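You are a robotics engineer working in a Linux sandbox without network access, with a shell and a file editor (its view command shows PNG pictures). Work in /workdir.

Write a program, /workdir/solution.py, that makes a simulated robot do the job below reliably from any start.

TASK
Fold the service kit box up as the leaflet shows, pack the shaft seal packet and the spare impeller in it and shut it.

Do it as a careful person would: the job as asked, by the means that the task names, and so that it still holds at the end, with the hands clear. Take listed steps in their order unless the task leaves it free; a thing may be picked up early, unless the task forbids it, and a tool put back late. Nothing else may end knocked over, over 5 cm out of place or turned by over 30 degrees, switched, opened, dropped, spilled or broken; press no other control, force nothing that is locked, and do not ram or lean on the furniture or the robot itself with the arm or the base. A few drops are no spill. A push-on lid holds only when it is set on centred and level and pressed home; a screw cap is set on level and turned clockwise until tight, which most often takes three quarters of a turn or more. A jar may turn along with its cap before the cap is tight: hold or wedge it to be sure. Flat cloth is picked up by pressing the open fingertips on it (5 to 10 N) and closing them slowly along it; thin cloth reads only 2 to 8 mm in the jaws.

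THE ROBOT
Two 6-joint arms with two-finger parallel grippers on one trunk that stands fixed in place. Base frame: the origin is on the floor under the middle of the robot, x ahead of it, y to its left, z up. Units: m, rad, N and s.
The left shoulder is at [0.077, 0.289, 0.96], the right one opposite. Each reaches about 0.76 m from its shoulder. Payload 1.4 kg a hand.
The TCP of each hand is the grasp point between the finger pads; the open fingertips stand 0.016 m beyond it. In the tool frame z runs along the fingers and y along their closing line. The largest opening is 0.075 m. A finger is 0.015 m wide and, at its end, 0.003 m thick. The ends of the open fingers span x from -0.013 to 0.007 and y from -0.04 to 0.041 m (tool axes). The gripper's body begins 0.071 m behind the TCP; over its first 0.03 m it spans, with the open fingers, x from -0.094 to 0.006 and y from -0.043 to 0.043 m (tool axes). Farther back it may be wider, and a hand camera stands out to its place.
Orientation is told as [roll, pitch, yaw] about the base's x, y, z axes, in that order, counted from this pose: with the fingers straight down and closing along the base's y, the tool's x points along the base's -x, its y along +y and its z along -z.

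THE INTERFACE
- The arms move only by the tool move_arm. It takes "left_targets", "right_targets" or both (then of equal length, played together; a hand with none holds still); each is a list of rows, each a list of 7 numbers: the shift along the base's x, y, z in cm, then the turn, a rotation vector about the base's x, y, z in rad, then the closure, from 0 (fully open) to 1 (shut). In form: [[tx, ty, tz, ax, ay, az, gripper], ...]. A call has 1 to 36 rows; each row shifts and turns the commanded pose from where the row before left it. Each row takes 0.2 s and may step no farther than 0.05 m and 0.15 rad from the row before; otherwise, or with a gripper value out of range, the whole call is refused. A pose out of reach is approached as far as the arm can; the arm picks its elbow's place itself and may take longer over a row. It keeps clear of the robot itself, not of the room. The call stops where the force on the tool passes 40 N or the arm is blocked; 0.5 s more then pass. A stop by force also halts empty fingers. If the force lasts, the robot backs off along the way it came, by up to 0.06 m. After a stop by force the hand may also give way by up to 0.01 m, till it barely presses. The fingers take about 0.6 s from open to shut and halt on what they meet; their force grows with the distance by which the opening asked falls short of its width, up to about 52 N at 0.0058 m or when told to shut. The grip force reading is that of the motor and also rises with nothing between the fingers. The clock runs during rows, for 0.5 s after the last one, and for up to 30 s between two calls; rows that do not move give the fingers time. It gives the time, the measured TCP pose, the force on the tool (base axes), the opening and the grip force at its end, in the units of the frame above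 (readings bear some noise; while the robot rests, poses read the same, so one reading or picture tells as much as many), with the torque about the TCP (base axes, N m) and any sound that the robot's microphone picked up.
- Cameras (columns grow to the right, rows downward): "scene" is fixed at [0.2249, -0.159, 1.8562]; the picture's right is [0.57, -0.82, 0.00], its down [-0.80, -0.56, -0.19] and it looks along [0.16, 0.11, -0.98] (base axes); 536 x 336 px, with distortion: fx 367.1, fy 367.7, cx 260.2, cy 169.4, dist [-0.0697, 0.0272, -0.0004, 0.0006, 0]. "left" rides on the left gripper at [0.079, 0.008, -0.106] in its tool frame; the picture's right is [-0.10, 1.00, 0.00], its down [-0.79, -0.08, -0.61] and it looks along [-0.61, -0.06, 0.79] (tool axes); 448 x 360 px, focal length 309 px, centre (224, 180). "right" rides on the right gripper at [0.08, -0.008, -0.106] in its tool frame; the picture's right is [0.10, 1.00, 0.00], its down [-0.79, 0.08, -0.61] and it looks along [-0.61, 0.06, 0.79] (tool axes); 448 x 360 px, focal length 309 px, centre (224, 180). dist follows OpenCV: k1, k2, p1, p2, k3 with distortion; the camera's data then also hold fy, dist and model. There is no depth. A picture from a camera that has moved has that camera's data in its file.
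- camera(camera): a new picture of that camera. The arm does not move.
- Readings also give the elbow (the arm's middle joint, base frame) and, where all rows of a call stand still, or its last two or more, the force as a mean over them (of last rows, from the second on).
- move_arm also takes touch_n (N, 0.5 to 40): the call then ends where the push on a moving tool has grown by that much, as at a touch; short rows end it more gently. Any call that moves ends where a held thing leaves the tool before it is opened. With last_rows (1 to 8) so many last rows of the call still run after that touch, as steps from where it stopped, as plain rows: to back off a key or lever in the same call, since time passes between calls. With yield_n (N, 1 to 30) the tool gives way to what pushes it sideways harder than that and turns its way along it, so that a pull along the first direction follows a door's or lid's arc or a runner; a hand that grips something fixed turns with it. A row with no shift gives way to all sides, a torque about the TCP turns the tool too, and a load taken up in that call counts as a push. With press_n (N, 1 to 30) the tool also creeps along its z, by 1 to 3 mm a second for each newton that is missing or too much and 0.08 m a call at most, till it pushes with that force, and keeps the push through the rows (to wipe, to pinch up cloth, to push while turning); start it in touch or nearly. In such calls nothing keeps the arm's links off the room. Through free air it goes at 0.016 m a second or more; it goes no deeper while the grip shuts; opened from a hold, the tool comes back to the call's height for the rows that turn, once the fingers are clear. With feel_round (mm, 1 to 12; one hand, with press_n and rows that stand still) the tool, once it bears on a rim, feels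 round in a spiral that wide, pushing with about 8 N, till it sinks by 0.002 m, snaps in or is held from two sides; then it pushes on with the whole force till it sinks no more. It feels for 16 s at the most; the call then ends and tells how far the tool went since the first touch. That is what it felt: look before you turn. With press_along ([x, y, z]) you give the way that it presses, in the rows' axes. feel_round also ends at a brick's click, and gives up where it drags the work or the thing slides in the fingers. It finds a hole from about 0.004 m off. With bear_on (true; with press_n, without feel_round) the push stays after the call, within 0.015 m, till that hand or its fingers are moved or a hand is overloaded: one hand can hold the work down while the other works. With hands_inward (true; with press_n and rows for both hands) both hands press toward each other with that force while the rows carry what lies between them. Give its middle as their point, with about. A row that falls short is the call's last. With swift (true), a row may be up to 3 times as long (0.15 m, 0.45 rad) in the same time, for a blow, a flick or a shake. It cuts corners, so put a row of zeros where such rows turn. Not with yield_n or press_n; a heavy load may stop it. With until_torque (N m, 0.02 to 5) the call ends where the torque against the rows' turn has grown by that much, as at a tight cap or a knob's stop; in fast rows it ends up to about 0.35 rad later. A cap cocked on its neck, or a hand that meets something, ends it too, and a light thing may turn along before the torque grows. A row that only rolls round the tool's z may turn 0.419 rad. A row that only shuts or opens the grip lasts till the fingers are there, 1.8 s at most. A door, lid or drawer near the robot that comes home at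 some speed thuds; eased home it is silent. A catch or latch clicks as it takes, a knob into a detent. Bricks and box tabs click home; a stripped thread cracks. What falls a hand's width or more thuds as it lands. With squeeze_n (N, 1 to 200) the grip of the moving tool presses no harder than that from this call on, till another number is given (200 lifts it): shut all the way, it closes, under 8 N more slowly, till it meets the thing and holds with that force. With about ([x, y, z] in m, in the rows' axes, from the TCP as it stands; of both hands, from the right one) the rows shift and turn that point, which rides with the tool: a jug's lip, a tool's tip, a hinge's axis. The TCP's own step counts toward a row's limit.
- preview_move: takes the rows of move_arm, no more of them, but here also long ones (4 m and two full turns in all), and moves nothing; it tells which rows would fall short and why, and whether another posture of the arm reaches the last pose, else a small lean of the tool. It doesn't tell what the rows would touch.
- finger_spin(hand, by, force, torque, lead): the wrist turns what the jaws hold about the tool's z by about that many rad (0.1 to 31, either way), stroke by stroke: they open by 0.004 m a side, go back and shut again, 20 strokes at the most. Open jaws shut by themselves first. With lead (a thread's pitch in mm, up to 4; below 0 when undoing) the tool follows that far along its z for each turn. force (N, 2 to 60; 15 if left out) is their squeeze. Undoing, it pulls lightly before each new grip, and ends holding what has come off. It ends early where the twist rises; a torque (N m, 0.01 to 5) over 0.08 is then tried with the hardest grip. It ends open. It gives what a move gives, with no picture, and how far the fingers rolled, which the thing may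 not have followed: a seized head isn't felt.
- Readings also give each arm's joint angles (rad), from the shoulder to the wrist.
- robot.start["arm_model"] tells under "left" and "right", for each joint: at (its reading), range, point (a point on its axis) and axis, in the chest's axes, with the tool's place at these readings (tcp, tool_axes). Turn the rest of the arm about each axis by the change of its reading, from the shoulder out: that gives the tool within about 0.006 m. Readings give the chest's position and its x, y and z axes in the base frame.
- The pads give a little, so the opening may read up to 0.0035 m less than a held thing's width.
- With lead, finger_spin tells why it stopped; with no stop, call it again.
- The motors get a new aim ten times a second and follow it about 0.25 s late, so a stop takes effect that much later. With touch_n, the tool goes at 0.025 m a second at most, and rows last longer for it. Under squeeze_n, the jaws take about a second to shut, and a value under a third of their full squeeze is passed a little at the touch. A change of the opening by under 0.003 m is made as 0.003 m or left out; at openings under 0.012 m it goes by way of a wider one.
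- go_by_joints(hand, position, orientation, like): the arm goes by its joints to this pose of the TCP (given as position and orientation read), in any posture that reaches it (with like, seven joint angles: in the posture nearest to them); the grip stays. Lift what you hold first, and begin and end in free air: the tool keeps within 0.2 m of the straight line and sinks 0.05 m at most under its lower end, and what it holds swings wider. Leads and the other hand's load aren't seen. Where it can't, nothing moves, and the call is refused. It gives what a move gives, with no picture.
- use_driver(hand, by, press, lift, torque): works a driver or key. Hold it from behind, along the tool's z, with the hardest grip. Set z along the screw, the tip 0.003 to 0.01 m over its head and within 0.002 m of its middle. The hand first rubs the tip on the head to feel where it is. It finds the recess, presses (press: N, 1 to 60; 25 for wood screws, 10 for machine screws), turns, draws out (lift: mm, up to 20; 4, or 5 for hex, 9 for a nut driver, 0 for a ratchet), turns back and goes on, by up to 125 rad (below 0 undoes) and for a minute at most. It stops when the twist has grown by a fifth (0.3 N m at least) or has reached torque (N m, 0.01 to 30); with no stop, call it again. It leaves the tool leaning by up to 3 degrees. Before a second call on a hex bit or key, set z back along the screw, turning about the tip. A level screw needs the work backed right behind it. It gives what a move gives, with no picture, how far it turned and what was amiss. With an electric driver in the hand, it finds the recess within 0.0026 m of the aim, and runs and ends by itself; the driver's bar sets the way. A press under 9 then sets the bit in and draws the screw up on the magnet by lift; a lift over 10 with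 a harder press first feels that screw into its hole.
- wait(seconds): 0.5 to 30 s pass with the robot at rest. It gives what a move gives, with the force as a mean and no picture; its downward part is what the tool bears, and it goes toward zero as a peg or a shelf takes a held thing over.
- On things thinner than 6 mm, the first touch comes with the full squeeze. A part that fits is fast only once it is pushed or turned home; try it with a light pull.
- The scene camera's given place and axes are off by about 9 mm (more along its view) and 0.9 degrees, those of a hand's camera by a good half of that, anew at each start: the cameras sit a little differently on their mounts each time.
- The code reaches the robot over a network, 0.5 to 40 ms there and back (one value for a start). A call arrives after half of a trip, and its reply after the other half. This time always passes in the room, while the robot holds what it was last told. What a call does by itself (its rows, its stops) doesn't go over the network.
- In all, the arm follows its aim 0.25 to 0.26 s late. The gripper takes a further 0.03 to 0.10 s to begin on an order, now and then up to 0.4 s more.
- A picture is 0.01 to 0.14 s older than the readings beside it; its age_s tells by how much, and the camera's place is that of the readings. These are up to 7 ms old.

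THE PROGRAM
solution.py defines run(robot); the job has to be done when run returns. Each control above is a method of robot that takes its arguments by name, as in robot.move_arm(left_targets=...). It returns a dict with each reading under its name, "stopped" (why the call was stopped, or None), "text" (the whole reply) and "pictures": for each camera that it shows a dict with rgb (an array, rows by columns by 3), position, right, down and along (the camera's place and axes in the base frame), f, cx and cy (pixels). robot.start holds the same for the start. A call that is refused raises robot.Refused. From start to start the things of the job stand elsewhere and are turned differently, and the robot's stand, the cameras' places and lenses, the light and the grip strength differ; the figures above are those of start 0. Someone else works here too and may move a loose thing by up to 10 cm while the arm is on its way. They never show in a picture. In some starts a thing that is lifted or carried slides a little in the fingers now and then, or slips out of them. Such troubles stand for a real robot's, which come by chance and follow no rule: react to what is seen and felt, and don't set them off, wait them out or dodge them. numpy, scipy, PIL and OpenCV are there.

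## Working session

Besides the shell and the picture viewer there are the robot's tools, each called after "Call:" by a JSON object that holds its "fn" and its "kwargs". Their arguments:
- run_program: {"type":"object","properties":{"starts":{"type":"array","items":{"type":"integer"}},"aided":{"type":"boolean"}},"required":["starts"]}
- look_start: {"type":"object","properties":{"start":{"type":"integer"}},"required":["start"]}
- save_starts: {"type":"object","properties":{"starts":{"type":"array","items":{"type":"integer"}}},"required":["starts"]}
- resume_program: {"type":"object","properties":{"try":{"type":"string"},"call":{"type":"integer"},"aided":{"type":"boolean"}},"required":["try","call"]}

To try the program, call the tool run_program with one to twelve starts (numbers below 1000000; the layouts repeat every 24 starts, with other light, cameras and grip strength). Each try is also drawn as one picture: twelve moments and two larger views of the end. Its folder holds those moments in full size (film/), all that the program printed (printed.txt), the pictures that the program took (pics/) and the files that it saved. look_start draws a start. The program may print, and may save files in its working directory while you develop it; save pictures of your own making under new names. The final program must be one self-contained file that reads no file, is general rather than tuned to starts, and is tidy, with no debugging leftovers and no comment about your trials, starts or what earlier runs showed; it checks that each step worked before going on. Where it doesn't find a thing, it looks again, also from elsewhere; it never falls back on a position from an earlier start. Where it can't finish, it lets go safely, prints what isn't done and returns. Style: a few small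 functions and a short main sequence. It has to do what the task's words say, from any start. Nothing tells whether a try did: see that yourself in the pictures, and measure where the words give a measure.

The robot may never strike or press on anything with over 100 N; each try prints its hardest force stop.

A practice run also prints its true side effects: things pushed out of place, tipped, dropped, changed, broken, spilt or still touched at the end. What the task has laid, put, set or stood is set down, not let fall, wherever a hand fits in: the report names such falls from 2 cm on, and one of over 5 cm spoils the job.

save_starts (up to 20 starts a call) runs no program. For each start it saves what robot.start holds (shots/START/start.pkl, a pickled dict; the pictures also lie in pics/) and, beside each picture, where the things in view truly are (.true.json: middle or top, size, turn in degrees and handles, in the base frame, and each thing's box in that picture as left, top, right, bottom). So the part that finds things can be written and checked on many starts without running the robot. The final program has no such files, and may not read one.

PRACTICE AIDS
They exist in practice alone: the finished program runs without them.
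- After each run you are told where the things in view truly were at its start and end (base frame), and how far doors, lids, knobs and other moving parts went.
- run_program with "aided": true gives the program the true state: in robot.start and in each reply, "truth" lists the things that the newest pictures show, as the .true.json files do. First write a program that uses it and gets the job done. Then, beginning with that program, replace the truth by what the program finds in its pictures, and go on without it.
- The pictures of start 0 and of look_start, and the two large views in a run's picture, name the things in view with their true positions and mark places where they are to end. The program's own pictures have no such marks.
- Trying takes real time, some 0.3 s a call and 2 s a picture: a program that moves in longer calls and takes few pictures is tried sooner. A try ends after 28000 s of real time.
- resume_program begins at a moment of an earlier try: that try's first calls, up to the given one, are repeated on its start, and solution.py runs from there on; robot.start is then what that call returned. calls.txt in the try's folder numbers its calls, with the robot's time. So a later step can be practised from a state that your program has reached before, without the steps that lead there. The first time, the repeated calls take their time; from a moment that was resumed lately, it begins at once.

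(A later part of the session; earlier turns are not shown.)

View /workdir/dev/out/m.png

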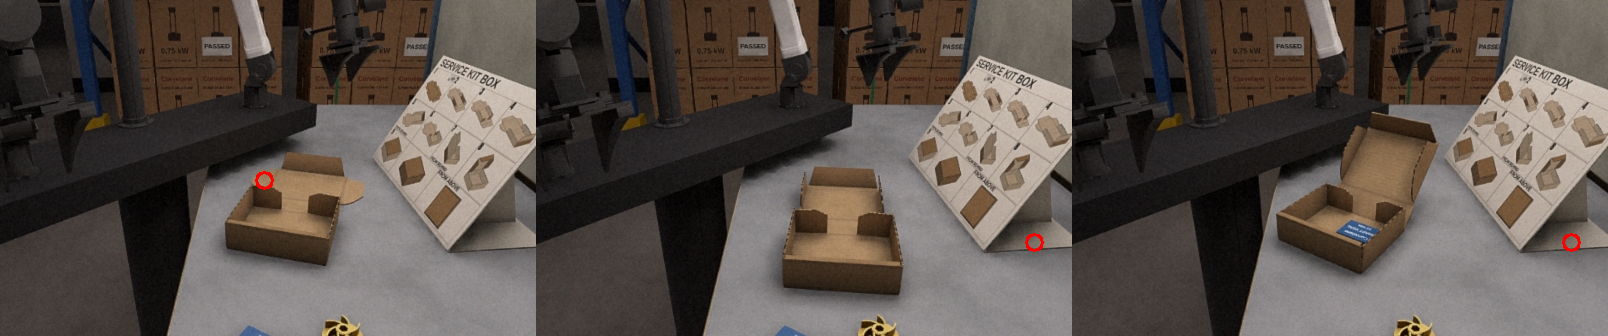

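```bash
cd /workdir/dev; wc -l p*.py | tail -1; cat p4.py
```

```text
  24487 total
from p3 import *

# ---------------------------------------------------------------- the packet and the impeller

LEANS = np.arange(-10, 46, 5)
PACKED = {"packet": vec(29, 3, CARD), "impeller": vec(-43, 3, CARD)}
BERTH = {"packet": ((-14, -55), (76, 66)), "impeller": ((-77, -55), (77, 66))}
RADIUS = {"packet": 43, "impeller": 27}
# how far beyond its middle a fingertip goes down to draw an item: the impeller is too smooth unless its hub is hooked
HOOK = {"packet": 0, "impeller": 20}

# a hand, its place over the table, and how far its fingers lean ahead
VANTAGES = [("right", 350, -170, -5), ("right", 450, -170, 22), ("left", 450, 80, 22), ("right", 440, -40, 0),
            ("right", 500, -300, 15), ("left", 380, 150, 0)]


def see_item(rig, item, camera, within):
    """Look for an item round its last known place, and tell whether it was seen.

    The scene camera is the less exact, so it overrules that place only if the item has clearly moved.
    """
    overview, far, known = rig.overview(camera), camera == "scene", rig.items[item][0]
    allowed = ~grown(~rig.table | rig.leaflet | far & rig.box_cells(overview.eye), 2) & (GRID[..., 0] < 860)
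    place, yaw, agrees = overview.find_item(item, known, allowed, within, far)
    print("see", item, camera, place[:2], yaw, round(agrees, 2))
    seen = agrees > (0.65 if far else 0.45)
    if seen and np.linalg.norm((place - known)[:2]) >= 22 * far:
        rig.items[item] = place, yaw
    return seen


def look_down(rig, name, x, y, lean):
    """Take a hand to where its camera has a wide view of the table."""
    hover(rig, name, rig.local(vec(x, y, 920)), rig.axes.T @ leaning(0, lean) @ upright(180))


def look_around(rig, see):
    """Try each hand's camera from several places, till one sees what is wanted."""
    for name, *vantage in VANTAGES:
        look_down(rig, name, *vantage)
        seen = see(name)
        withdraw(rig, name)
        if seen:
            return True
    return False


def find_item(rig, item, from_above=True):
    withdraw(rig, *HANDS)
    if from_above and see_item(rig, item, "scene", 1000):
        return
    if not look_around(rig, lambda name: see_item(rig, item, name, 1000)):
        raise Stuck(f"the {item} is not to be seen")


def item_place(rig, item):
    return rig.local(rig.items[item][0]) * [1, 1, 0]


def other_cells(rig, item):
    """The cells that the other item covers."""
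    return silhouette([hull for n, pose in rig.items.items() if n != item for hull in item_hulls(n, *pose)])


def obstacles(rig, item):
    """Points of the raised card and of the other item's top, in the box frame."""
    return np.r_[raised_card(rig), rig.local(GRID[other_cells(rig, item)][::2]) * [1, 1, 0] + 16 * Z]


def grasp_paths(rig, item, name, places, sides):
    """For each place, camera side and lean: the fingertips' place, the tool axes, and a score for going down there."""
    axes = np.array([[leaning(side, -lean) @ upright(side) for lean in LEANS] for side in sides])
    tips = places[:, None, None] + 7 * axes[..., 2] / -axes[..., 2:, 2] + (7 + 6 * np.abs(axes[..., 2:, 0])) * Z
    axes = np.broadcast_to(axes, tips.shape + (3,))
    score = rate(rig, name, tips[..., None, :] + [0 * Z, 70 * Z], np.stack([axes] * 2, -3), np.zeros((2, 3)))[0]
    things = obstacles(rig, item)
    room = np.array([clearance(things, t, a, 66) for t, a in zip(tips, axes)])
    return tips, axes, score - np.abs(LEANS - 10) / 150 - np.maximum(1.5 - room / 4, 0)


def pick_paths(rig, item, name):
    yaw = rig.items[item][1] - rig.belief.x[3]
    sides = (yaw, yaw + 180) if item == "packet" else range(0, 360, 15)
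    return grasp_paths(rig, item, name, item_place(rig, item)[None], sides)


def plan_carry(rig, item, goals, goal_sides, goal_cost):
    """The best hand, and its poses for picking up and for setting down, which share one lean."""
    best = (-np.inf,)
    for name in HANDS:
        *pick, first = pick_paths(rig, item, name)
        first = rig.vary(first)
        *put, second = grasp_paths(rig, item, name, goals, goal_sides)
        second = second - np.reshape(goal_cost, (-1, 1, 1))
        for k in range(len(LEANS)):
            i, j = (np.unravel_index(s[..., k].argmax(), s.shape[:2]) + (k,) for s in (first, second))
            score = min(first[i], second[j]) + 0.1 * (first[i] + second[j])
            if score > best[0]:
                best = score, name, [a[i] for a in pick], [a[j] for a in put]
    return best


def pick_up(rig, item, name, tip, axes):
    """Close the jaws on the item with the fingertips down on the table, and lift it a little."""
    rig.to(name, tip + 28 * Z, axes)
    rig.to(name, tip, force=-1.5 * Z, speed=40)
    rig.stay(name)
    rig.play()
    rig.debug("down", name)
    if rig.at(name)[0][2] > tip[2] + 9:
        raise Stuck(f"a finger came down on the {item}")
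    rig.to(name, force=0 * Z)
    rig.jaws(name, 0)
    rig.play(squeeze_n=20)
    rig.debug("gripped", name)
    if abs(rig.arms[name].opening - SIZES[item][1]) > 9:
        raise Stuck(f"the {item} is not in the jaws")
    rig.to(name, tip + 25 * Z)


def set_down(rig, item, name, tip, axes):
    """Lower the item till it bears, and let go. Tells whether it got all the way down."""
    rig.to(name, tip + 30 * Z, axes)
    rig.stay(name)
    rig.play()
    if rig.at(name)[0][2] < tip[2] + 38:
        rig.to(name, tip + 12 * Z)
        rig.to(name, tip, force=-2.5 * Z, speed=25)
        rig.stay(name, 2)
        rig.play()
    rig.debug("set", name)
    if abs(rig.arms[name].opening - SIZES[item][1]) > 9:
        raise Stuck(f"the {item} has slipped out")
    down = rig.at(name)[0][2] < tip[2] + 10
    rig.to(name, force=0 * Z)
    if down:
        rig.jaws(name, 66)
    rig.to(name, tip + (80 if down else 120) * Z)
    rig.play()
    return down


def close_in(rig, item, *goal):
    """Bring a hand over the item, going by its own camera. Returns the plan for carrying it, or None."""
    misses = 0
    for _ in range(6):
        score, name, (tip, axes), put = plan_carry(rig, item, *goal)
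        print("carry", item, name, round(score, 2), tip, axes[:, 2] * 10, put[0], put[1][:, 0] * 10)
        if score < 0.1:
            return None
        rig.arms[name].point, over = TIP, tip + 20 * Z - 50 * axes[:, 2]
        if np.linalg.norm(rig.at(name)[0] - over) < 16 and np.linalg.norm(logm(rig.at(name)[1] @ axes.T)) < 0.4:
            return name, (tip, axes), put
        withdraw(rig, other(name))
        hover(rig, name, over, axes)
        if not see_item(rig, item, name, 130):
            find_item(rig, item, from_above=misses % 2 == 0)
            misses += 1
    raise Stuck(f"the {item} could not be closed in on")


def carry(rig, item, goals, goal_sides, goal_cost=0):
    """Take an item to the best of the goals, low over the table. Tells whether any could be reached."""
    plan = close_in(rig, item, goals, goal_sides, goal_cost)
    if not plan:
        return False
    name, (tip, axes), (goal, put) = plan
    pick_up(rig, item, name, tip, axes)
    whence = rig.arms[name].pose()
    way, things = np.linspace(tip, goal, 30), obstacles(rig, item)
    heights = np.clip(25 + np.max(things[:, 2] * (cdist(way[:, :2], things[:, :2]) < 85), 1), 25, 77)
    rise = max(np.argmax(heights > 25) - 1, 0)
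    rig.to(name, way[rise] + 25 * Z, speed=100)
    rig.to(name, way[rise] + heights.max() * Z)
    hover(rig, name, goal + heights.max() * Z, put, width=0)
    for _ in range(3):
        if np.linalg.norm(goal) < SIDE:
            rig.look(name)
            rig.to(name, goal + 73 * Z, put)
        rig.debug("carried", name)
        if set_down(rig, item, name, goal, put):
            yaw = rig.items[item][1] + logm(put @ axes.T)[2] / DEG
            rig.items[item] = rig.origin + rig.axes @ (goal * [1, 1, 0]), yaw
            return True
    tip, axes = rig.local(whence[0]), rig.axes.T @ whence[1]
    hover(rig, name, tip + 73 * Z, axes, width=0)
    set_down(rig, item, name, tip, axes)
    raise Stuck(f"the {item} could not be set down")


def plan_draw(rig, item):
    """The best hand, its tool axes, where its lower fingertip goes down from the item's middle, and the way to draw."""
    room = distance_to(~rig.table | rig.leaflet | rig.box_cells() | other_cells(rig, item))
    card, place, home = rig.belief.outline()[::3], rig.items[item][0], rig.arms["right"].shoulder
    best = (-np.inf,)
    choices = product(HANDS, (90, -90), range(38, 69, 6), range(-60, 61, 15), range(50, 211, 40))
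    for name, roll, lean, toward, far in choices:
        way, radial = bearing(place - home) + toward, bearing(place - rig.arms[name].shoulder)
        path = place - np.linspace(0.3, 1, 6)[:, None] * far * heading(way)
        axes = rig.axes.T @ leaning(radial, lean) @ upright(radial + roll)
        touch = HOOK[item] * heading(radial) @ rig.axes + SIZES[item] * Z
        tips = rig.local(np.array([place, path[-1]])) + touch + axes @ (TIP - finger(-Z, axes, OPEN))
        score, balls = rate(rig, name, np.linspace(*tips, 4), np.array([axes] * 4), np.array([-5 * Z] * 4))
        off_card = (cdist(balls[:4].reshape(-1, 3), card).min(1) - np.tile(RADII, 4)).min()
        gap = min(off_card + 35, lookup(room, path).min())
        score -= lean / 100 + far / 1000 + HOOK[item] * ((way - radial) / 130) ** 2 + max(50 - gap, 0) / 5
        score -= max(np.linalg.norm((path[-1] - home)[:2]) - 515, 0) / 80
        if score > best[0]:
            best = score, name, axes, touch, -far * heading(way) @ rig.axes
    return best


def draw_in(rig, item):
    """Press a fingertip on an item that is too far off to be gripped, and draw it nearer."""
    score, name, axes, touch, shift = plan_draw(rig, item)
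    print("draw", item, name, round(score, 2), shift, round(np.arccos(-axes[2, 2]) / DEG))
    if score < -2.5:
        return
    rig.arms[name].point = finger(-Z, axes, OPEN)
    rig.travel(name, item_place(rig, item) + 75 * Z + 0.2 * shift, axes, width=OPEN)
    rig.stay(name)
    rig.play()
    before = item_place(rig, item)
    if see_item(rig, item, name, 130) and np.linalg.norm(item_place(rig, item) - before) < 35:
        top = item_place(rig, item) + touch
        rig.to(name, top + 25 * Z)
        rig.to(name, top, speed=30)
        rig.to(name, force=-5 * Z)
        rig.to(name, force=2 * unit(shift) - 5 * Z)
        rig.to(name, top + shift, speed=40)
        rig.to(name, force=-5 * Z)
        rig.play()
        rig.debug("drawn", name)
    withdraw(rig, name)
    find_item(rig, item)


def free_spots(rig, item, way, later):
    """The best places to leave an item: within easy reach, out of the way, and if possible of the way later on."""
    def short(cells, margin):
        return np.maximum(margin - distance_to(cells), 0)

    reach = np.linalg.norm((GRID - rig.arms["right"].shoulder)[..., :2], axis=2)
    crowded = (short(~rig.table, 48) + short(other_cells(rig, item), 72)
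               + short(rig.leaflet | rig.box_cells() | way, RADIUS[item] + 30))
    cost = (np.interp(reach, (250, 350, 480, 595, 700), (2, 0, 0, 0.5, 8)) + crowded / 15
            + short(rig.leaflet | later, RADIUS[item] + 35) / 45
            + np.linalg.norm(GRID - rig.items[item][0], axis=2) / 1500)
    return GRID[::4, ::4].reshape(-1, 3)[np.argsort(cost[::4, ::4], None)[:4]]


def put_aside(rig, item, way=False, later=False):
    """Take an item to a free spot. If the right hand can't grip it, move the one that crowds it or draw it nearer."""
    withdraw(rig, *HANDS)
    for neighbour in set(rig.items) - {item}:
        see_item(rig, neighbour, "scene", 1000)
    apart = {n: np.linalg.norm((place - rig.items[item][0])[:2]) for n, (place, _) in rig.items.items()}
    movable = [n for n in sorted(apart, key=apart.get) if apart[n] < 88 and pick_paths(rig, n, "right")[2].max() > 0.2]
    if movable:
        spots = free_spots(rig, movable[0], way, later)
        if np.linalg.norm((spots[0] - rig.items[movable[0]][0])[:2]) > 18:
            carry(rig, movable[0], rig.local(spots) * [1, 1, 0], range(0, 360, 15), np.arange(len(spots)) / 10)
    else:
        draw_in(rig, item)
    withdraw(rig, *HANDS)
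    find_box_again(rig)


def find_in_box(rig, item, overview):
    """The item's place and yaw if it shows on the box's floor, else None."""
    others = [rig.origin + hull @ rig.axes.T for n, hull in rig.packed.items() if n != item]
    floor = (np.abs(rig.local(GRID)[..., :2]) < (SIDE, END)).all(-1) & ~silhouette(others, overview.eye)
    place, yaw, agrees = overview.find_item(item, rig.origin, floor, 80)
    print("inside", item, rig.local(place), round(agrees, 2), round(yaw - rig.belief.x[3]))
    return (place, yaw) if agrees > 0.35 else None


def lies_in_box(rig, item):
    name = peer(rig, PACKED[item] + 112 * Z, 20, (0, 150, 180, 210))
    picture = rig.picture(name)
    rig.belief.loosen(3, 1)
    rig.look(name, picture)
    pose = find_in_box(rig, item, rig.overview(name, picture))
    withdraw(rig, name, other(name))
    rig.items[item] = pose or rig.items[item]
    return pose is not None


def in_the_way(rig, item):
    """Whether an item in the box lies where the lid's wings and flap, the back wall or the other item are to go."""
    corners, (least, most) = rig.local(item_hulls(item, *rig.items[item])[0])[:, :2], BERTH[item]
    return np.any((corners < least) | (corners > most))


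def pack(rig, item):
    """Set an item down at its place in the box, and once more if it has slid off that place."""
    inside = rig.retries and not see_item(rig, item, "scene", 1000) and lies_in_box(rig, item)
    for _ in range(6):
        if inside and (rig.retries > 4 or not in_the_way(rig, item)):
            break
        if carry(rig, item, PACKED[item][None], (0, 180)):
            inside = lies_in_box(rig, item)
        elif not inside:
            put_aside(rig, item, silhouette(item_hulls(item, *rig.items[item])))
    if not inside:
        raise Stuck(f"the {item} is not in the box")
    rig.packed[item] = rig.local(item_hulls(item, *rig.items.pop(item))[0])
```

```bash
cd /workdir/dev; cat p5.py p6.py
```

```text
from p4 import *

# ---------------------------------------------------------------- the lid

FLAP_TORQUE = 190.0


def lift_lid(rig):
    """Take the lid by its raised flap and lift it, with the back wall, far enough for a finger to get behind it."""
    def route(slide, side, lean, backs=(0, 0, 30, 56)):
        stations = []
        for k, back in enumerate(backs):
            flap = np.clip(rig.belief.angle("flap"), 66, 76) + np.interp(back, (0, 56), (5, -10))
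            R, t = panel_frame(rig, "flap", back=back, flap=flap)
            place, axes = R @ vec(slide, FLAP + 22, CARD / 2) + t, jaws_across(Y, side, lean, back + flap - 90)
            stations.append(Station(place, axes, 0 if k else 66, TIP, None, min(back / 12, 1.3) * turn(X, back) @ Z))
        return stations

    choices = list(product((-35, 0, 35), (0, 180), range(-24, 25, 6)))
    name, choice = team_up(rig, choices, route, [(lean / 35) ** 2 + abs(slide) / 300 for slide, _, lean in choices],
                           grips(rig, ("side+", "side-"), 8, {"back": 60}, {"back": 80}, {"back": 95}))
    first, *stations = route(*choice, np.r_[0, 2:57:6])
    rig.to(name, first.place - 30 * first.axes[:, 2], first.axes, width=first.opening)
    rig.to(name, first.place)
    rig.play()
    if not nip(rig, name):
        raise Stuck("the lid's flap was missed")
    for s in stations:
        rig.to(name, s.place, s.axes, s.force)
    rig.stay(name, 25)
    rig.play()
    rig.debug("held", name)
    back_off(rig, name, stations[5:])
    rig.jaws(name, 50)
    rig.to(name, stations[5].place + 50 * Z + 20 * Y)
    rig.play()
    rig.debug("lifted", name)
    rig.belief.expect("back", 20, 8)
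    return name


def on_lid(rig, back, lid, radius, push, slide, axes):
    """The shut fingers on the lid's outer face, some way from its crease; they slide toward it as they push."""
    R, t = panel_frame(rig, "lid", back=back, lid=lid)
    place = R @ vec(slide, LID + radius, 0) + t
    if back + lid < 90:
        place = R @ vec(slide, FLAP, 0) + t - (FLAP - LID - radius) * Z
    force = push * R @ (Z - 0.45 * (radius > 40) * Y)
    return Station(place, axes, SHUT, TIP + 4 * np.sign(-axes[1, 1]) * Y, None, force)


def on_wall(side, slide, axes, force=0.0):
    """The shut fingers against the front wall (-1) or the back wall (1)."""
    return Station(vec(slide, side * (END + CARD / 2), 43), axes, SHUT, TIP - 4 * side * np.sign(axes[1, 1]) * Y,
                   -side * Y, -side * force * Y)


def on_flap(rig, lid, flap, torque, slide, axes):
    """One finger on the flap's outer face, with the force that bends both it and the lid; the other is over the lid."""
    rest = rig.belief.angle("flap")
    flap = max(flap, rest + 3)
    R, t = panel_frame(rig, "flap", back=90, lid=lid, flap=flap)
    across = FLAP_TORQUE / 28 * min((flap - rest) / (0.575 * rest + 13), 1)
    along = (torque - across * (28 + 143 * np.cos(flap * DEG))) / (143 * np.sin(flap * DEG))
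    return Station(R @ vec(slide, FLAP + 29, 0) + t, axes, 40, finger(-Y, axes, 41), None, R @ vec(0, along, across))


def push_back_up(rig, name):
    """While the other hand still holds the box, push the back wall upright and hold it till its crease has set."""
    def route(slide, side, lean, tilt, backs=(30, 60, 90)):
        stations = [on_lid(rig, back, 0, 125, 0, slide, jaws_across(Y, side, lean, tilt)) for back in backs]
        return [s._replace(force=1.3 * turn(X, back - 20) @ Z) for s, back in zip(stations, backs)]

    choice = best_route(rig, name, list(product((-35, 0, 35), (0, 180), range(-24, 25, 6), (-20, -27))), route)
    stations = route(*choice, np.r_[rig.belief.angle("back") - 2:90:7, 90])
    stations.append(stations[-1]._replace(place=stations[-1].place - 12 * Y))
    rig.arms[name].point = stations[0].point
    rig.travel(name, stations[0].place + 90 * Z + 40 * Y, stations[0].axes, SHUT)
    rig.to(name, stations[0].place + 30 * Y)
    sweep(rig, {name: slack_start(stations)}, 30)
    back_off(rig, name, stations[3:])
    rig.to(name, stations[3].place + 70 * Z)
    withdraw(rig, name, other(name))
    rig.belief.expect("back", 42, 6)


def best_route(rig, name, choices, route):
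    routes = [route(*choice) for choice in choices]
    tips, axes = np.array([[s.place for s in r] for r in routes]), np.array([[s.axes for s in r] for r in routes])
    cost = [(lean / 35) ** 2 + abs(slide) / 300 for slide, _, lean, *_ in choices]
    score = rate(rig, name, tips, axes, np.array([s.force for s in routes[0]]), SHUT)[0] - cost
    print(name, round(score.max(), 2), choices[score.argmax()])
    return choices[score.argmax()]


# the angles of the back wall and the lid, how far from the lid's crease the finger pushes, and how hard
LOWER = [(42, 0, 125, 0), (54, 0, 125, 0.1), (64, 0, 125, 0.45), (74, 0, 125, 0.8), (83, 0, 125, 1.1),
         (90, 0, 125, 1.3), (90, 5, 112, 1.4), (90, 12, 98, 2), (90, 20, 85, 2.7), (90, 28, 73, 3.15),
         (90, 36, 63, 3.65), (90, 43, 55, 4.2), (90, 48, 50, 4.6), (90, 54, 44, 5.2)]
# the same for a lid that has been down before and keeps its crease
LOWER_AGAIN = [(44, 50, 8, 0), (54, 50, 8, 0.5), (63, 50, 8, 1.5), (72, 50, 8, 2.5),
               (80, 50, 8, 3.5), (86, 50, 8, 4.2), (90, 50, 8, 4.6), (90, 51, 20, 4.4),
               (90, 53, 32, 4), (90, 55, 42, 3.6), (90, 56, 46, 3.6), (90, 57, 46, 3.6)]
# the angles of the lid and its flap, and the torque that the lid's crease puts up
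TUCK = [(42, 54, 0), (53, 56, 0), (60, 62, 150), (60, 70, 200), (60, 78, 200), (61, 86, 205),
        (62, 94, 230), (63, 101, 250), (65, 105, 250), (69, 105, 250), (73, 103, 250), (77, 101, 250)]


def push_home(rig, name, slide, side, lean):
    """Once the flap is in, press the lid down with the finger that is over it. Returns the height to which it goes."""
    level = jaws_across(-Y, side, lean, 3)
    rig.arms[name].point = finger(Y, level, 41)
    rig.to(name, R=level, force=-5 * Z, width=56)
    rig.to(other(name), force=-1.5 * Y)
    rig.play(may_slip=True)
    rig.debug("shifted", name)
    rig.arms[name].point = finger(Y, level, 57)
    rig.to(name, vec(slide, -35, 55), force=-7 * Z, speed=20)
    rig.to(name, force=-13 * Z)
    rig.stay(name, 40)
    rig.play(may_slip=True)
    rig.debug("pressed", name)
    return rig.at(name)[0][2]


def tuck_lid(rig):
    """One hand brings the lid down from behind and then backs the box, while the other tucks the flap in.

    Returns the height to which the lid's front could be pressed.
    """
    lowering = LOWER if rig.belief.angle("lid") < 25 else LOWER_AGAIN

    def rear_route(slide, side, lean, steps=[lowering[k] for k in (0, 5, 9, -1)]):
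        axes = jaws_across(Y, side, lean, -27)
        return [on_lid(rig, *step, slide, axes) for step in steps] + [on_wall(1, slide, axes, 7)]

    def front_route(slide, side, lean, steps=[TUCK[k] for k in (0, 8, -1)]):
        axes = jaws_across(-Y, side, lean, -30)
        return [on_wall(-1, slide, axes)] + [on_flap(rig, *step, slide, axes) for step in steps]

    rear, front = sorted(HANDS, key=lambda name: -rig.local(rig.arms[name].shoulder)[1])
    choices = list(product((-20, 0, 20), (0, 180), range(-24, 25, 6)))
    pushing, tucking = best_route(rig, rear, choices, rear_route), best_route(rig, front, choices, front_route)
    stop, start = front_route(*tucking)[0], rear_route(*pushing)[0]
    approach(rig, front, stop.place + 70 * Z - 30 * Y, stop.axes)
    approach(rig, rear, start.place + 90 * Z + 45 * Y, start.axes)
    (stop, *tuck), (*lower, backing) = front_route(*tucking, TUCK), rear_route(*pushing, lowering)
    for name, s, behind in ((front, stop, -18 * Y), (rear, lower[0], 35 * Y)):
        rig.jaws(name, SHUT)
        rig.arms[name].point = s.point
        rig.to(name, s.place + behind)
    rig.play()
    sweep(rig, {rear: lower[:12], front: [stop._replace(force=-0.6 * (s.force @ Y) * Y) for s in lower[:12]]}, 0)
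    rig.to(front, stop.place - 35 * Y, force=0 * Z)
    rig.to(front, vec(tucking[0], -115, 165))
    rig.play()
    sweep(rig, {rear: (lower[11:] + lower[-1:] * 4)[:5], front: tuck[:1] * 3 + tuck[1:3]}, 0)
    round_corner = [backing._replace(place=backing.place + offset, normal=None, force=0 * Z)
                    for offset in (vec(0, -25, 45), vec(0, 30, 40), vec(0, 30, 0), vec(0, 10, 0))]
    sweep(rig, {rear: round_corner + [backing._replace(force=-(s.force[1] + 0.5) * Y) for s in tuck[2:]],
                front: tuck[2:3] * 4 + tuck[2:]}, 0)
    rig.debug("tucked", front)
    _, y, z = rig.at(front)[0]
    height = push_home(rig, front, *tucking) if y > 3 - END and z < 68 else np.inf
    rig.to(rear, backing.place + 20 * Y, force=0 * Z)
    withdraw(rig, rear, front)
    return height


def lid_angle(rig):
    """The slope of the lid as seen from the side, 90 being level; 0 if the packet shows from above."""
    if find_in_box(rig, "packet", rig.overview("scene")):
        return 0
    for panel in ("back", "lid", "flap", "wing+", "wing-"):
        rig.belief.expect(panel, 90, 2)
    return review(rig, "lid") + rig.belief.angle("back") - 90


def press_lid(rig):
    """Press on the lid's front, and return the height to which it goes."""
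    holds = pins(rig, np.array([vec(x, -35, 60) for x in (-30, 0, 30)]), opening=SHUT)
    scores = np.array([rate(rig, name, holds.tips[:, None], holds.axes[:, None], -HOLD * Z[None])[0] for name in HANDS])
    hand, j = np.unravel_index(scores.argmax(), scores.shape)
    take_hold(rig, HANDS[hand], holds, j)
    rig.stay(HANDS[hand], 30)
    rig.play()
    height = rig.at(HANDS[hand])[0][2]
    withdraw(rig, HANDS[hand])
    return height


def shut_lid(rig):
    flap = rig.belief.angle("flap")
    height = tuck_lid(rig)
    for _ in range(3):
        angle = lid_angle(rig)
        if angle > 87 and height < 58:
            return
        if angle < 65:
            for panel, rest in (("back", 47), ("lid", 45), ("flap", flap)):
                rig.belief.expect(panel, rest, 8)
            raise Stuck("the lid has sprung open")
        height = press_lid(rig)
    raise Stuck("the lid does not go right down")
from p5 import *
from contextlib import suppress

# ---------------------------------------------------------------- the job


def map_table(rig, overview):
    box = rig.box_cells(overview.eye)
    table = overview.find_table(box)
    rig.table, rig.leaflet = filled(table | ~grown(~box, 12)), overview.find_leaflet(box, table | box)
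    if rig.leaflet.any():
        rig.leaflet_distance = distance_to(rig.leaflet) - distance_to(~rig.leaflet)
        toward = GRID[rig.leaflet] - rig.belief.origin
        rig.leaflet_lean = 0.4 * unit(toward[np.linalg.norm(toward, axis=1).argmin()] * [1, 1, 0])


def see_blank(rig, overview):
    """Search all the table for the flat blank, and tell whether it was seen."""
    place, yaw, _ = overview.find_box(vec(420, 100, TABLE), range(-180, 180, 4), rig.belief.angles, 400)
    place, yaw, agrees = overview.find_box(place, yaw + np.arange(-4, 4.1), rig.belief.angles, 30)
    if agrees > 0.7:
        rig.belief.place_box(place, yaw)
        rig.use_box_frame()
    return agrees > 0.7


def survey(rig):
    """Find the blank, learn the errors of both arms and of the scene camera on it, map the table and find the items."""
    before = rig.robot.start["pictures"]["scene"]
    withdraw(rig, *HANDS)
    picture, hidden = rig.picture("scene"), rig.hidden_at_start
    picture = dict(picture, rgb=np.where(hidden[..., None], picture["rgb"], before["rgb"]))
    from_above = see_blank(rig, rig.overview("scene", picture, hidden))
    if not from_above and not look_around(rig, lambda name: see_blank(rig, rig.overview(name))):
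        raise Stuck("the blank is not to be seen")
    place = rig.belief.origin
    map_table(rig, rig.overview("scene", picture, hidden))
    for name in HANDS:
        calibrate(rig, name)
        withdraw(rig, name)
    rig.scene_shift = rig.scene_shift + from_above * (rig.belief.origin - place) * [1, 1, 0]
    map_table(rig, rig.overview("scene", picture, hidden))
    look_down(rig, *VANTAGES[0])
    rig.table = filled(rig.table | rig.overview("right").find_table(rig.table))
    rig.table_depth = distance_to(~rig.table) - distance_to(rig.table)
    rig.items = {item: (vec(900, 0, TABLE), 0) for item in SIZES}
    for item in SIZES:
        find_item(rig, item)


# Where the arms can do each step: poses of the box (x, y, yaw) that span such a region, the handiest first.
# Then the points of the box that need the table under them, with the margin that each wants.
BAYS = {
    "sides": ([(405, 70, 62), (400, 0, 60), (385, 160, 55), (455, 130, 75), (430, 20, 74), (360, 50, 58),
               (420, 170, 64)], [(-149, 0, 35), (149, 0, 35), (0, 50, 60)]),
    "ear-": ([(405, 70, 55), (400, -70, 25), (400, 60, 28), (500, -40, 30), (385, 160, 55), (440, 110, 68),
              (380, 0, 62)], [(0, 20, 60)]),
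    "ear+": ([(375, -10, 12), (345, -60, 30), (345, 50, 12), (350, 85, -5), (400, -60, 15), (400, 35, -5),
              (425, -20, -5)], [(0, 20, 60), (0, 160, 40)]),
    "front": ([(412, 60, 27), (350, -50, 30), (360, 130, 20), (420, 130, 30), (470, 50, 20), (450, -50, 0),
               (370, 90, 0)], [(0, -195, 35), (-45, -72, 20), (0, 20, 60)]),
    "back ear+": ([(412, 60, 27), (360, -40, 30), (370, 130, 10), (435, 50, 25), (430, 135, 25),
                   (400, 130, 42)], [(0, 20, 60)]),
    "flap": ([(412, 60, 27), (405, -60, 25), (405, 95, 28), (420, 110, 40), (500, -50, 22), (490, 50, 28),
              (420, -60, 40)], [(0, 326, 35), (0, 200, 60), (0, 0, 50)]),
    "wing-": ([(485, 0, 39), (440, -80, 42), (445, 110, 45), (480, 130, 55), (560, -50, 29), (560, 10, 36),
               (510, -70, 32)], [(-136, 215, 35), (0, 0, 50)]),
    "wing+": ([(485, 0, 39), (434, -70, 25), (434, 35, 25), (470, 35, 38), (525, -30, 40), (500, 40, 41),
               (445, -10, 12)], [(0, 215, 60), (0, 0, 50)]),
    "back": ([(422, 48, 8), (400, 130, 5), (455, 50, 8), (450, 130, 20), (440, -30, 0), (360, -40, 7), (435, 85, 15),
              (365, -60, 0)], [(-86, 0, 15), (0, 0, 60)]),
    "lid": ([(415, 30, 12), (360, -60, 25), (360, 85, 15), (420, 70, 25), (460, -10, 10), (440, -60, 0), (400, 40, 0),
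             (440, 55, 8)], [(-60, -60, 15), (0, 0, 60)]),
}
ROLLED = np.array([90 * (n.startswith(("side", "front")) or n in ("top", "inner")) for n in NAMES])


def best_pose(rig, bay, now, angles):
    """The pose in a bay where the box is well borne and clear of the leaflet; the present one if it will do."""
    corners, supports = (np.array(part, float) for part in BAYS[bay])
    poses = np.random.default_rng(0).dirichlet(np.full(len(corners), 0.2), 1500) @ corners
    outside = np.linalg.norm((poses - now) / POSE_SCALE, axis=1).min() > 1
    poses = np.r_[[now], poses]

    def placed(points):
        return poses[:, None] * [1, 1, 0] + points @ expm(poses[:, 2:] * DEG * Z).swapaxes(1, 2)

    overhang = np.maximum(supports[:, 2] - lookup(rig.table_depth, placed(supports * [1, 1, 0])), 0).sum(1)
    leaflet = lookup(rig.leaflet_distance, placed(box_outline(0 * Z, 0, angles)[::8]), 999).min(1)
    unhandy = np.linalg.norm((poses - corners[0]) / POSE_SCALE, axis=1)
    cost = overhang / 12 + (np.maximum(70 - leaflet, 0) / 30) ** 2 + unhandy / 15
    cost[0] += 99 if outside else -0.9
    return poses[cost.argmin()]


def swept(start, goal, angles):
    """The cells that the box passes over between two poses."""
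    poses = np.linspace(start, goal, 8)
    return silhouette([hull for x, y, yaw in poses for hull in box_hulls(vec(x, y, TABLE), yaw, angles)])


def room_needed(rig, first):
    """The part of the table that the box will need from one bay on."""
    cells, now, bays = rig.box_cells(), rig.belief.pose, list(BAYS)
    for k in range(bays.index(first), len(bays)):
        angles = ROLLED * (k > bays.index("front"))
        before, now = now, best_pose(rig, bays[k], now, angles)
        cells |= swept(before, now, angles)
    return cells


def clear_way(rig, way, bay):
    """Put aside any item that lies in the way, unless it is in the box."""
    for item in rig.items:
        for _ in range(4):
            see_item(rig, item, "scene", 1000)
            gap = lookup(distance_to(way), rig.items[item][0][None])
            if gap > RADIUS[item] + 14 or np.linalg.norm(item_place(rig, item)) < 75:
                break
            put_aside(rig, item, way, room_needed(rig, bay))


def bring_box(rig, bay):
    """Move the box to where the arms can do the next step."""
    for _ in range(8):
        now = rig.belief.pose
        goal = best_pose(rig, bay, now, rig.belief.angles)
        if np.linalg.norm((goal - now) / POSE_SCALE) < 1:
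            return
        print("bring", bay, now, goal)
        clear_way(rig, swept(now, goal, rig.belief.angles), bay)
        walls = [wall for wall in ("side+", "side-") if rig.belief.angle(wall) > 75]
        if walls:
            slide_box(rig, goal, grips(rig, walls))
        else:
            drag_blank(rig, now + (goal - now) / max(1, np.linalg.norm((goal - now) / vec(130, 130, 28))))
    raise Stuck("the box could not be brought within reach")


def make_room(rig):
    clear_way(rig, room_needed(rig, "sides"), "sides")


def fold_side(rig, panel):
    fold_flap(rig, panel, pins(rig, BASE_PLACES, {panel: 152}), 152, 82)


def lid_pins(rig, places, state):
    """Holds with a fingertip well out on the lid, but short of its flap, and one well clear of its right wing."""
    holds = pins(rig, places, state)
    leftmost, foremost, _ = (holds.tips + OPEN / 2 * np.abs(holds.axes[:, :, 1]) * (Y - X)).T
    faults = np.maximum([(190 - foremost) / 40, (foremost - 252) / 10, (leftmost - 54) / 30], 0)
    return holds._replace(cost=holds.cost + faults.sum(0))


def fold_wing(rig, panel):
    if panel == "wing-":
        holds = lid_pins(rig, LID_PLACES + 20 * X, {panel: 138})
    else:
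        holds = pins(rig, WING_HOLDS, {panel: 138}, opening=SHUT)
    fold_flap(rig, panel, holds, 152, 84)


def turn_ear(rig, m, n):
    panel = ("front" if n < 0 else "back") + " ear" + "+-"[m < 0]
    holds = grips(rig) if (m, n) == (1, 1) else pins(rig, np.r_[BASE_PLACES[::2], LID_PLACES], {panel: 141})
    fold_ear(rig, m, n, holds)


def fold_front(rig):
    fold_flap(rig, "front", pins(rig, FRONT_HOLDS), 92, 22)


def fold_inner(rig):
    if rig.clicks < 2:
        if rig.retries:
            fold_front(rig)
        roll_front(rig, pins(rig, FRONT_HOLDS))
    rig.belief.loosen(3, 1)
    for panel in np.array(NAMES)[ROLLED > 0]:
        rig.belief.expect(panel, 90, 1.5)


def fold_lid_flap(rig):
    fold_flap(rig, "flap", lid_pins(rig, LID_PLACES, {"flap": 135}), 135, 66)


def raise_back(rig):
    if rig.retries:
        rig.belief.expect("lid", rig.belief.angle("lid"), 20)
    if not rig.retries or review(rig, "back") < 32:
        push_back_up(rig, lift_lid(rig))
    if review(rig, "back") < 30:
        raise Stuck("the back wall does not stay up")


STEPS = [
    ("find the blank and the items", None, survey),
    ("make room on the table", None, make_room),
    ("fold the left side wall up", "sides", fold_side, "side-"),
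    ("fold the right side wall up", "sides", fold_side, "side+"),
    ("turn the left front ear in", "ear-", turn_ear, -1, -1),
    ("turn the right front ear in", "ear+", turn_ear, 1, -1),
    ("fold the front wall up", "front", fold_front),
    ("roll the inner wall in till its tabs click", "front", fold_inner),
    ("turn the right back ear in", "back ear+", turn_ear, 1, 1),
    ("turn the left back ear in", "flap", turn_ear, -1, 1),
    ("fold the lid's flap", "flap", fold_lid_flap),
    ("fold the lid's left wing", "wing-", fold_wing, "wing-"),
    ("fold the lid's right wing", "wing+", fold_wing, "wing+"),
    ("fold the back wall up", "back", raise_back),
    ("pack the seal packet", "lid", pack, "packet"),
    ("pack the impeller", "lid", pack, "impeller"),
    ("shut the lid", "lid", shut_lid),
]


def let_go(rig):
    """Stop whatever was going on and take both hands away, the higher one first unless the other is in its way."""
    for name, arm in rig.arms.items():
        arm.rewind(arm.done)
        rig.to(name, force=0 * Z)
    for name in 2 * sorted(HANDS, key=lambda name: -rig.at(name)[0][2]):
        with suppress(Stuck):
            withdraw(rig, name)


def attempt(rig, bay, step, *arguments):
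    """Do a step; after a setback let go, look at the box again and try in another way."""
    for rig.retries in range(10):
        try:
            rig.jolts = 0
            if rig.retries:
                let_go(rig)
            if rig.retries and rig.table is not None:
                find_box_again(rig)
            if bay:
                bring_box(rig, bay)
            return step(rig, *arguments)
        except Stuck as trouble:
            setback = trouble
            rig.debug(f"SETBACK {trouble}", "left")
    raise setback


def run(robot):
    rig = Rig(robot)
    for k, (_, *step) in enumerate(STEPS):
        try:
            attempt(rig, *step)
        except Stuck as trouble:
            let_go(rig)
            print(f"Not done, as {trouble}: " + "; ".join(title for title, *_ in STEPS[k:]))
            return
```

```bash
cd /workdir/dev; cat p1b.py; cat t70.py
```

```text
from p1 import *


# ---------------------------------------------------------------- the table seen from above

CELL = 4.0
GRID = np.stack([*np.meshgrid(np.arange(0, 1000, CELL), np.arange(-600, 720, CELL), indexing="ij"),
                 np.full((250, 330), TABLE)], -1)


def cells(points):
    """Column and row in the grid."""
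    return ((points[..., :2] - GRID[0, 0, :2]) / CELL)[..., ::-1]


def disc(radius):
    return cv2.getStructuringElement(cv2.MORPH_ELLIPSE, (2 * int(radius) + 1,) * 2)


def grown(mask, radius):
    return cv2.dilate(mask.astype(np.uint8), disc(radius)) > 0


def blobs(mask, smallest_radius):
    """The connected parts of a mask, largest first, without what is thin."""
    _, labels, stats, _ = cv2.connectedComponentsWithStats(
        cv2.morphologyEx(mask.astype(np.uint8), cv2.MORPH_OPEN, disc(smallest_radius)))
    return [labels == 1 + i for i in np.argsort(-stats[1:, cv2.CC_STAT_AREA])[:12]]


def filled(mask):
    """The convex hull of a mask."""
    hull = np.zeros(mask.shape, np.uint8)
    if mask.any():
        cv2.fillConvexPoly(hull, cv2.convexHull(cv2.findNonZero(mask.astype(np.uint8))), 1)
    return hull > 0


def distance_to(mask):
    return CELL * np.minimum(cv2.distanceTransform((~mask).astype(np.uint8), cv2.DIST_L2, 5), 500)


def table_tones(warmth, lightness, yellowness):
    """The tones of the table, which is the coolest large and bright area."""
    bright = lightness > np.percentile(lightness, 90) - 0.6
    counts, edges = np.histogram(warmth[bright], np.arange(-0.6, 1, 0.01))
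    counts = gaussian_filter(counts.astype(float), 1.5)
    peaks = (counts >= np.roll(counts, 1)) & (counts >= np.roll(counts, -1)) & (counts > 0.3 * counts.max())
    tone = edges[peaks.argmax()] + 0.005
    plain = bright & (np.abs(warmth - tone) < 0.03)
    return (tone, np.median(lightness[plain]), np.median(yellowness[plain])) if plain.any() else (0, 0, 0)


SIZES = {"packet": vec(70, 50, 18), "impeller": vec(54, 54, 16)}


def item_hulls(item, origin, yaw):
    """The corners of the packet, or points round the impeller's two rims."""
    if item == "packet":
        rim = np.array([heading(a) for a in (45, 135, 225, 315)]) * SIZES[item] / np.sqrt(2)
    else:
        rim = np.array([heading(a) for a in range(0, 360, 30)]) * SIZES[item] / 2
    return [vec(*origin[:2], TABLE) + np.r_[rim, rim + SIZES[item] * Z] @ turn(Z, yaw).T]


def silhouette(hulls, eye=1e7 * Z):
    """The grid cells that convex pieces hide from an eye, or else that lie under them."""
    mask = np.zeros(GRID.shape[:2], np.uint8)
    for hull in hulls:
        ray = hull - eye
        spots = cells(eye + ray * (TABLE - eye[2]) / np.minimum(ray[:, 2:], -10))
        cv2.fillConvexPoly(mask, cv2.convexHull(np.round(16 * spots).astype(np.int32)), 1, shift=4)
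    return mask > 0


def lookup(image, points, outside=0.0):
    return sample(image, cells(points), outside)


class Overview:
    """A picture laid out on the table's plane, in tones relative to the table's own."""

    def __init__(self, view, height, hidden, bare):
        self.eye = view.position - (height - TABLE) * Z
        uv = view.project(GRID + (height - TABLE) * Z)
        self.seen = (sample(hidden.astype(np.float32), uv, 1) < 0.5) & ((GRID - self.eye) @ view.axes[:, 2] > 30)
        warmth, lightness, yellowness = (sample(image, uv) for image in tones(view))
        self.clipped, glare = sample(view.rgb.max(2), uv) > 244, sample(view.rgb[..., 2], uv) > 246
        white = sample(view.rgb[..., 1], uv) > 244
        if bare is None or np.sum(bare & self.seen & ~glare) < 300:
            bare = (GRID[..., 0] > 300) & (GRID[..., 0] < 750) & (np.abs(GRID[..., 1]) < 400)
        bare = bare & self.seen & ~glare
        tone = table_tones(warmth[bare], lightness[bare], yellowness[bare]) if bare.any() else (0, 0, 0)
        self.warmth = np.where(glare, 0, warmth - tone[0])
        self.lightness, self.yellowness = lightness - tone[1], yellowness - tone[2]
        white &= self.lightness > 0.15
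        self.glint = white & ~grown(cv2.morphologyEx(white.astype(np.uint8), cv2.MORPH_OPEN, disc(9)), 4)
        pale = np.interp(sample(view.rgb[..., 0], uv), (235, 252), (0.33, 0.2))
        self.card = np.where(self.lightness > -1.6, np.clip((self.warmth - pale) / 0.1, -1, 1), -0.3) * self.seen

    def match(self, evidence, hulls, origin, yaws, within):
        """The place and yaw at which a thing's silhouette covers the most evidence, and how much of it agrees."""
        column, row = np.clip(np.round(cells(origin)), 0, vec(*GRID.shape[1::-1]) - 1).astype(int)
        origin, best = GRID[row, column], (-np.inf,)
        near = np.pad((np.linalg.norm(GRID - origin, axis=2) < within)[1:-1, 1:-1], 1)
        for yaw in yaws:
            shape = silhouette(hulls(origin, yaw), self.eye)
            kernel = 2 * shape.astype(np.float32) - grown(shape, 4)
            rows, columns = np.nonzero(kernel)
            top, left = rows.min(initial=row), columns.min(initial=column)
            kernel = kernel[top:rows.max(initial=row) + 1, left:columns.max(initial=column) + 1]
            response = cv2.filter2D(evidence.astype(np.float32), -1, kernel,
                                    anchor=(int(column - left), int(row - top)), borderType=cv2.BORDER_CONSTANT)
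            i, j = np.unravel_index(np.where(near, response, -np.inf).argmax(), near.shape)
            if response[i, j] > best[0]:
                fraction = vec(peak(*response[i - 1:i + 2, j]), peak(*response[i, j - 1:j + 2]), 0)
                best = response[i, j], yaw, GRID[i, j] + CELL * fraction
        _, yaw, place = best
        shape = silhouette(hulls(place, yaw), self.eye)
        return place, yaw, np.sum(evidence[shape] > 0.3) / max(np.sum(shape & self.seen), 0.4 * shape.sum(), 1)

    def find_box(self, origin, yaws, angles, within):
        return self.match(self.card, lambda place, yaw: box_hulls(place, yaw, angles), origin, yaws, within)

    def find_angle(self, belief, panel):
        """The angle of one crease that best explains where card is seen; near the expected one if in doubt."""
        def evidence(angle):
            angles = np.where(np.array(NAMES) == panel, angle, belief.angles)
            shape = silhouette(box_hulls(vec(*belief.x[:2], TABLE), belief.x[3], angles), self.eye)
            return self.card[shape].sum() - 0.5 * abs(angle - belief.angle(panel))

        return max(range(-40 * ("ear" in panel), 111, 5), key=evidence)

    def find_item(self, item, origin, allowed, within, far=False):
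        """The blue packet or the brass impeller, which may glint white; from afar, brass can't be told from card."""
        brass = np.maximum(self.warmth - 0.05 if far else self.yellowness - 0.1, self.glint)
        colour = -self.warmth - 0.06 if item == "packet" else brass
        solid = cv2.morphologyEx(np.clip(colour / 0.08, 0, 1) * (self.seen & allowed), cv2.MORPH_CLOSE, disc(2))
        evidence = (1.3 * solid - 0.3) * (self.seen & allowed)
        for reach in (within, 30):
            origin, yaw, agrees = self.match(evidence, lambda place, yaw: item_hulls(item, place, yaw), origin,
                                             range(0, 180 if item == "packet" else 1, 4), reach)
        return origin, yaw, agrees

    def find_table(self, box):
        """The bare part of the table's top that is in view, round the cells that the box hides."""
        bare = self.seen & (self.lightness > -0.6) & (np.abs(self.warmth) < 0.06)
        near = grown(box, 25)
        return max(blobs(bare | box, 3), key=lambda blob: np.sum(blob & bare & near), default=box) & ~grown(box, 3)

    def find_leaflet(self, box, table):
        cream = self.seen & (self.lightness > -0.6) & (self.warmth > 0.08) & ~grown(box, 5)
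        cream &= filled(table | (GRID[..., 0] + GRID[..., 1] / 2 > 700))
        cream = cv2.morphologyEx(cream.astype(np.uint8), cv2.MORPH_OPEN, disc(1)) > 0
        parts, near = blobs(cream | grown(cream, 10) & self.clipped, 2), distance_to(box) < 350
        return filled(max(parts, key=lambda part: np.sum(part & near & filled(table)), default=np.zeros_like(box)))
import sys,json,pickle,cv2
from p6 import *
np.set_printoptions(precision=1,suppress=True)
def load(f):
    d=json.load(open(f+'.json')); d['rgb']=cv2.imread(f+'.png')[...,::-1]; return d
class R: start=pickle.load(open('../shots/2025/start.pkl','rb'))
g=Rig(R); P='../runs/133_start2025/pics/'
before=R.start['pictures']['scene']
for h,a in g.arms.items():
    a.joints=solve(a.shoulder,READY[h]-(leaning(0,15)@upright(180))@TIP,leaning(0,15)@upright(180))[0]
pic=load(P+'004_scene'); hidden=g.hidden_at_start
pic=dict(pic,rgb=np.where(hidden[...,None],pic['rgb'],before['rgb']))
print(see_blank(g,g.overview('scene',pic,hidden)),g.belief.pose)
true=vec(285,142,TABLE); g.scene_shift=(true-g.belief.origin)*[1,1,0]; g.belief.x[[0,1,3]]=285,142,40; g.use_box_frame()
map_table(g,g.overview('scene',pic,hidden))
g.table=filled(g.table|(np.linalg.norm(GRID-vec(600,-130,TABLE),axis=2)<130))
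g.table_depth = distance_to(~g.table) - distance_to(g.table)
ims=[]
for n,pose,ang in (('442',(485,0,39),{}),('519',(485,0,39),{'flap':72,'wing+':90,'wing-':88}),('586',(392,6,10),{'flap':72,'wing+':90,'wing-':88,'back':41})):
    g.belief.x[[0,1,3]]=pose; g.use_box_frame()
    for k,nm in enumerate(NAMES): g.belief.expect(nm,ang.get(nm,ROLLED[k] or 88*('back ear' in nm)),1)
    pic=load(P+n+'_scene'); g.picture=lambda c:pic
    g.items={'impeller':(vec(628,-105,TABLE),0)}
    see_item(g,'impeller','scene',1000)
    im=pic['rgb'][...,::-1].copy(); v=View(pic); uv=v.project(g.items['impeller'][0]); cv2.circle(im,tuple(uv.astype(int)),8,(0,0,255),2); ims.append(im)
g.items={'impeller':(vec(628,-105,TABLE),0)}
print(plan_carry(g,'impeller',PACKED['impeller'][None],(0,180),0)[:2],pick_paths(g,'impeller','right')[2].max(),plan_draw(g,'impeller')[:2], free_spots(g,'impeller',silhouette(item_hulls('impeller',*g.items['impeller'])),False))
cv2.imwrite('out/m.png',np.hstack(ims))
```

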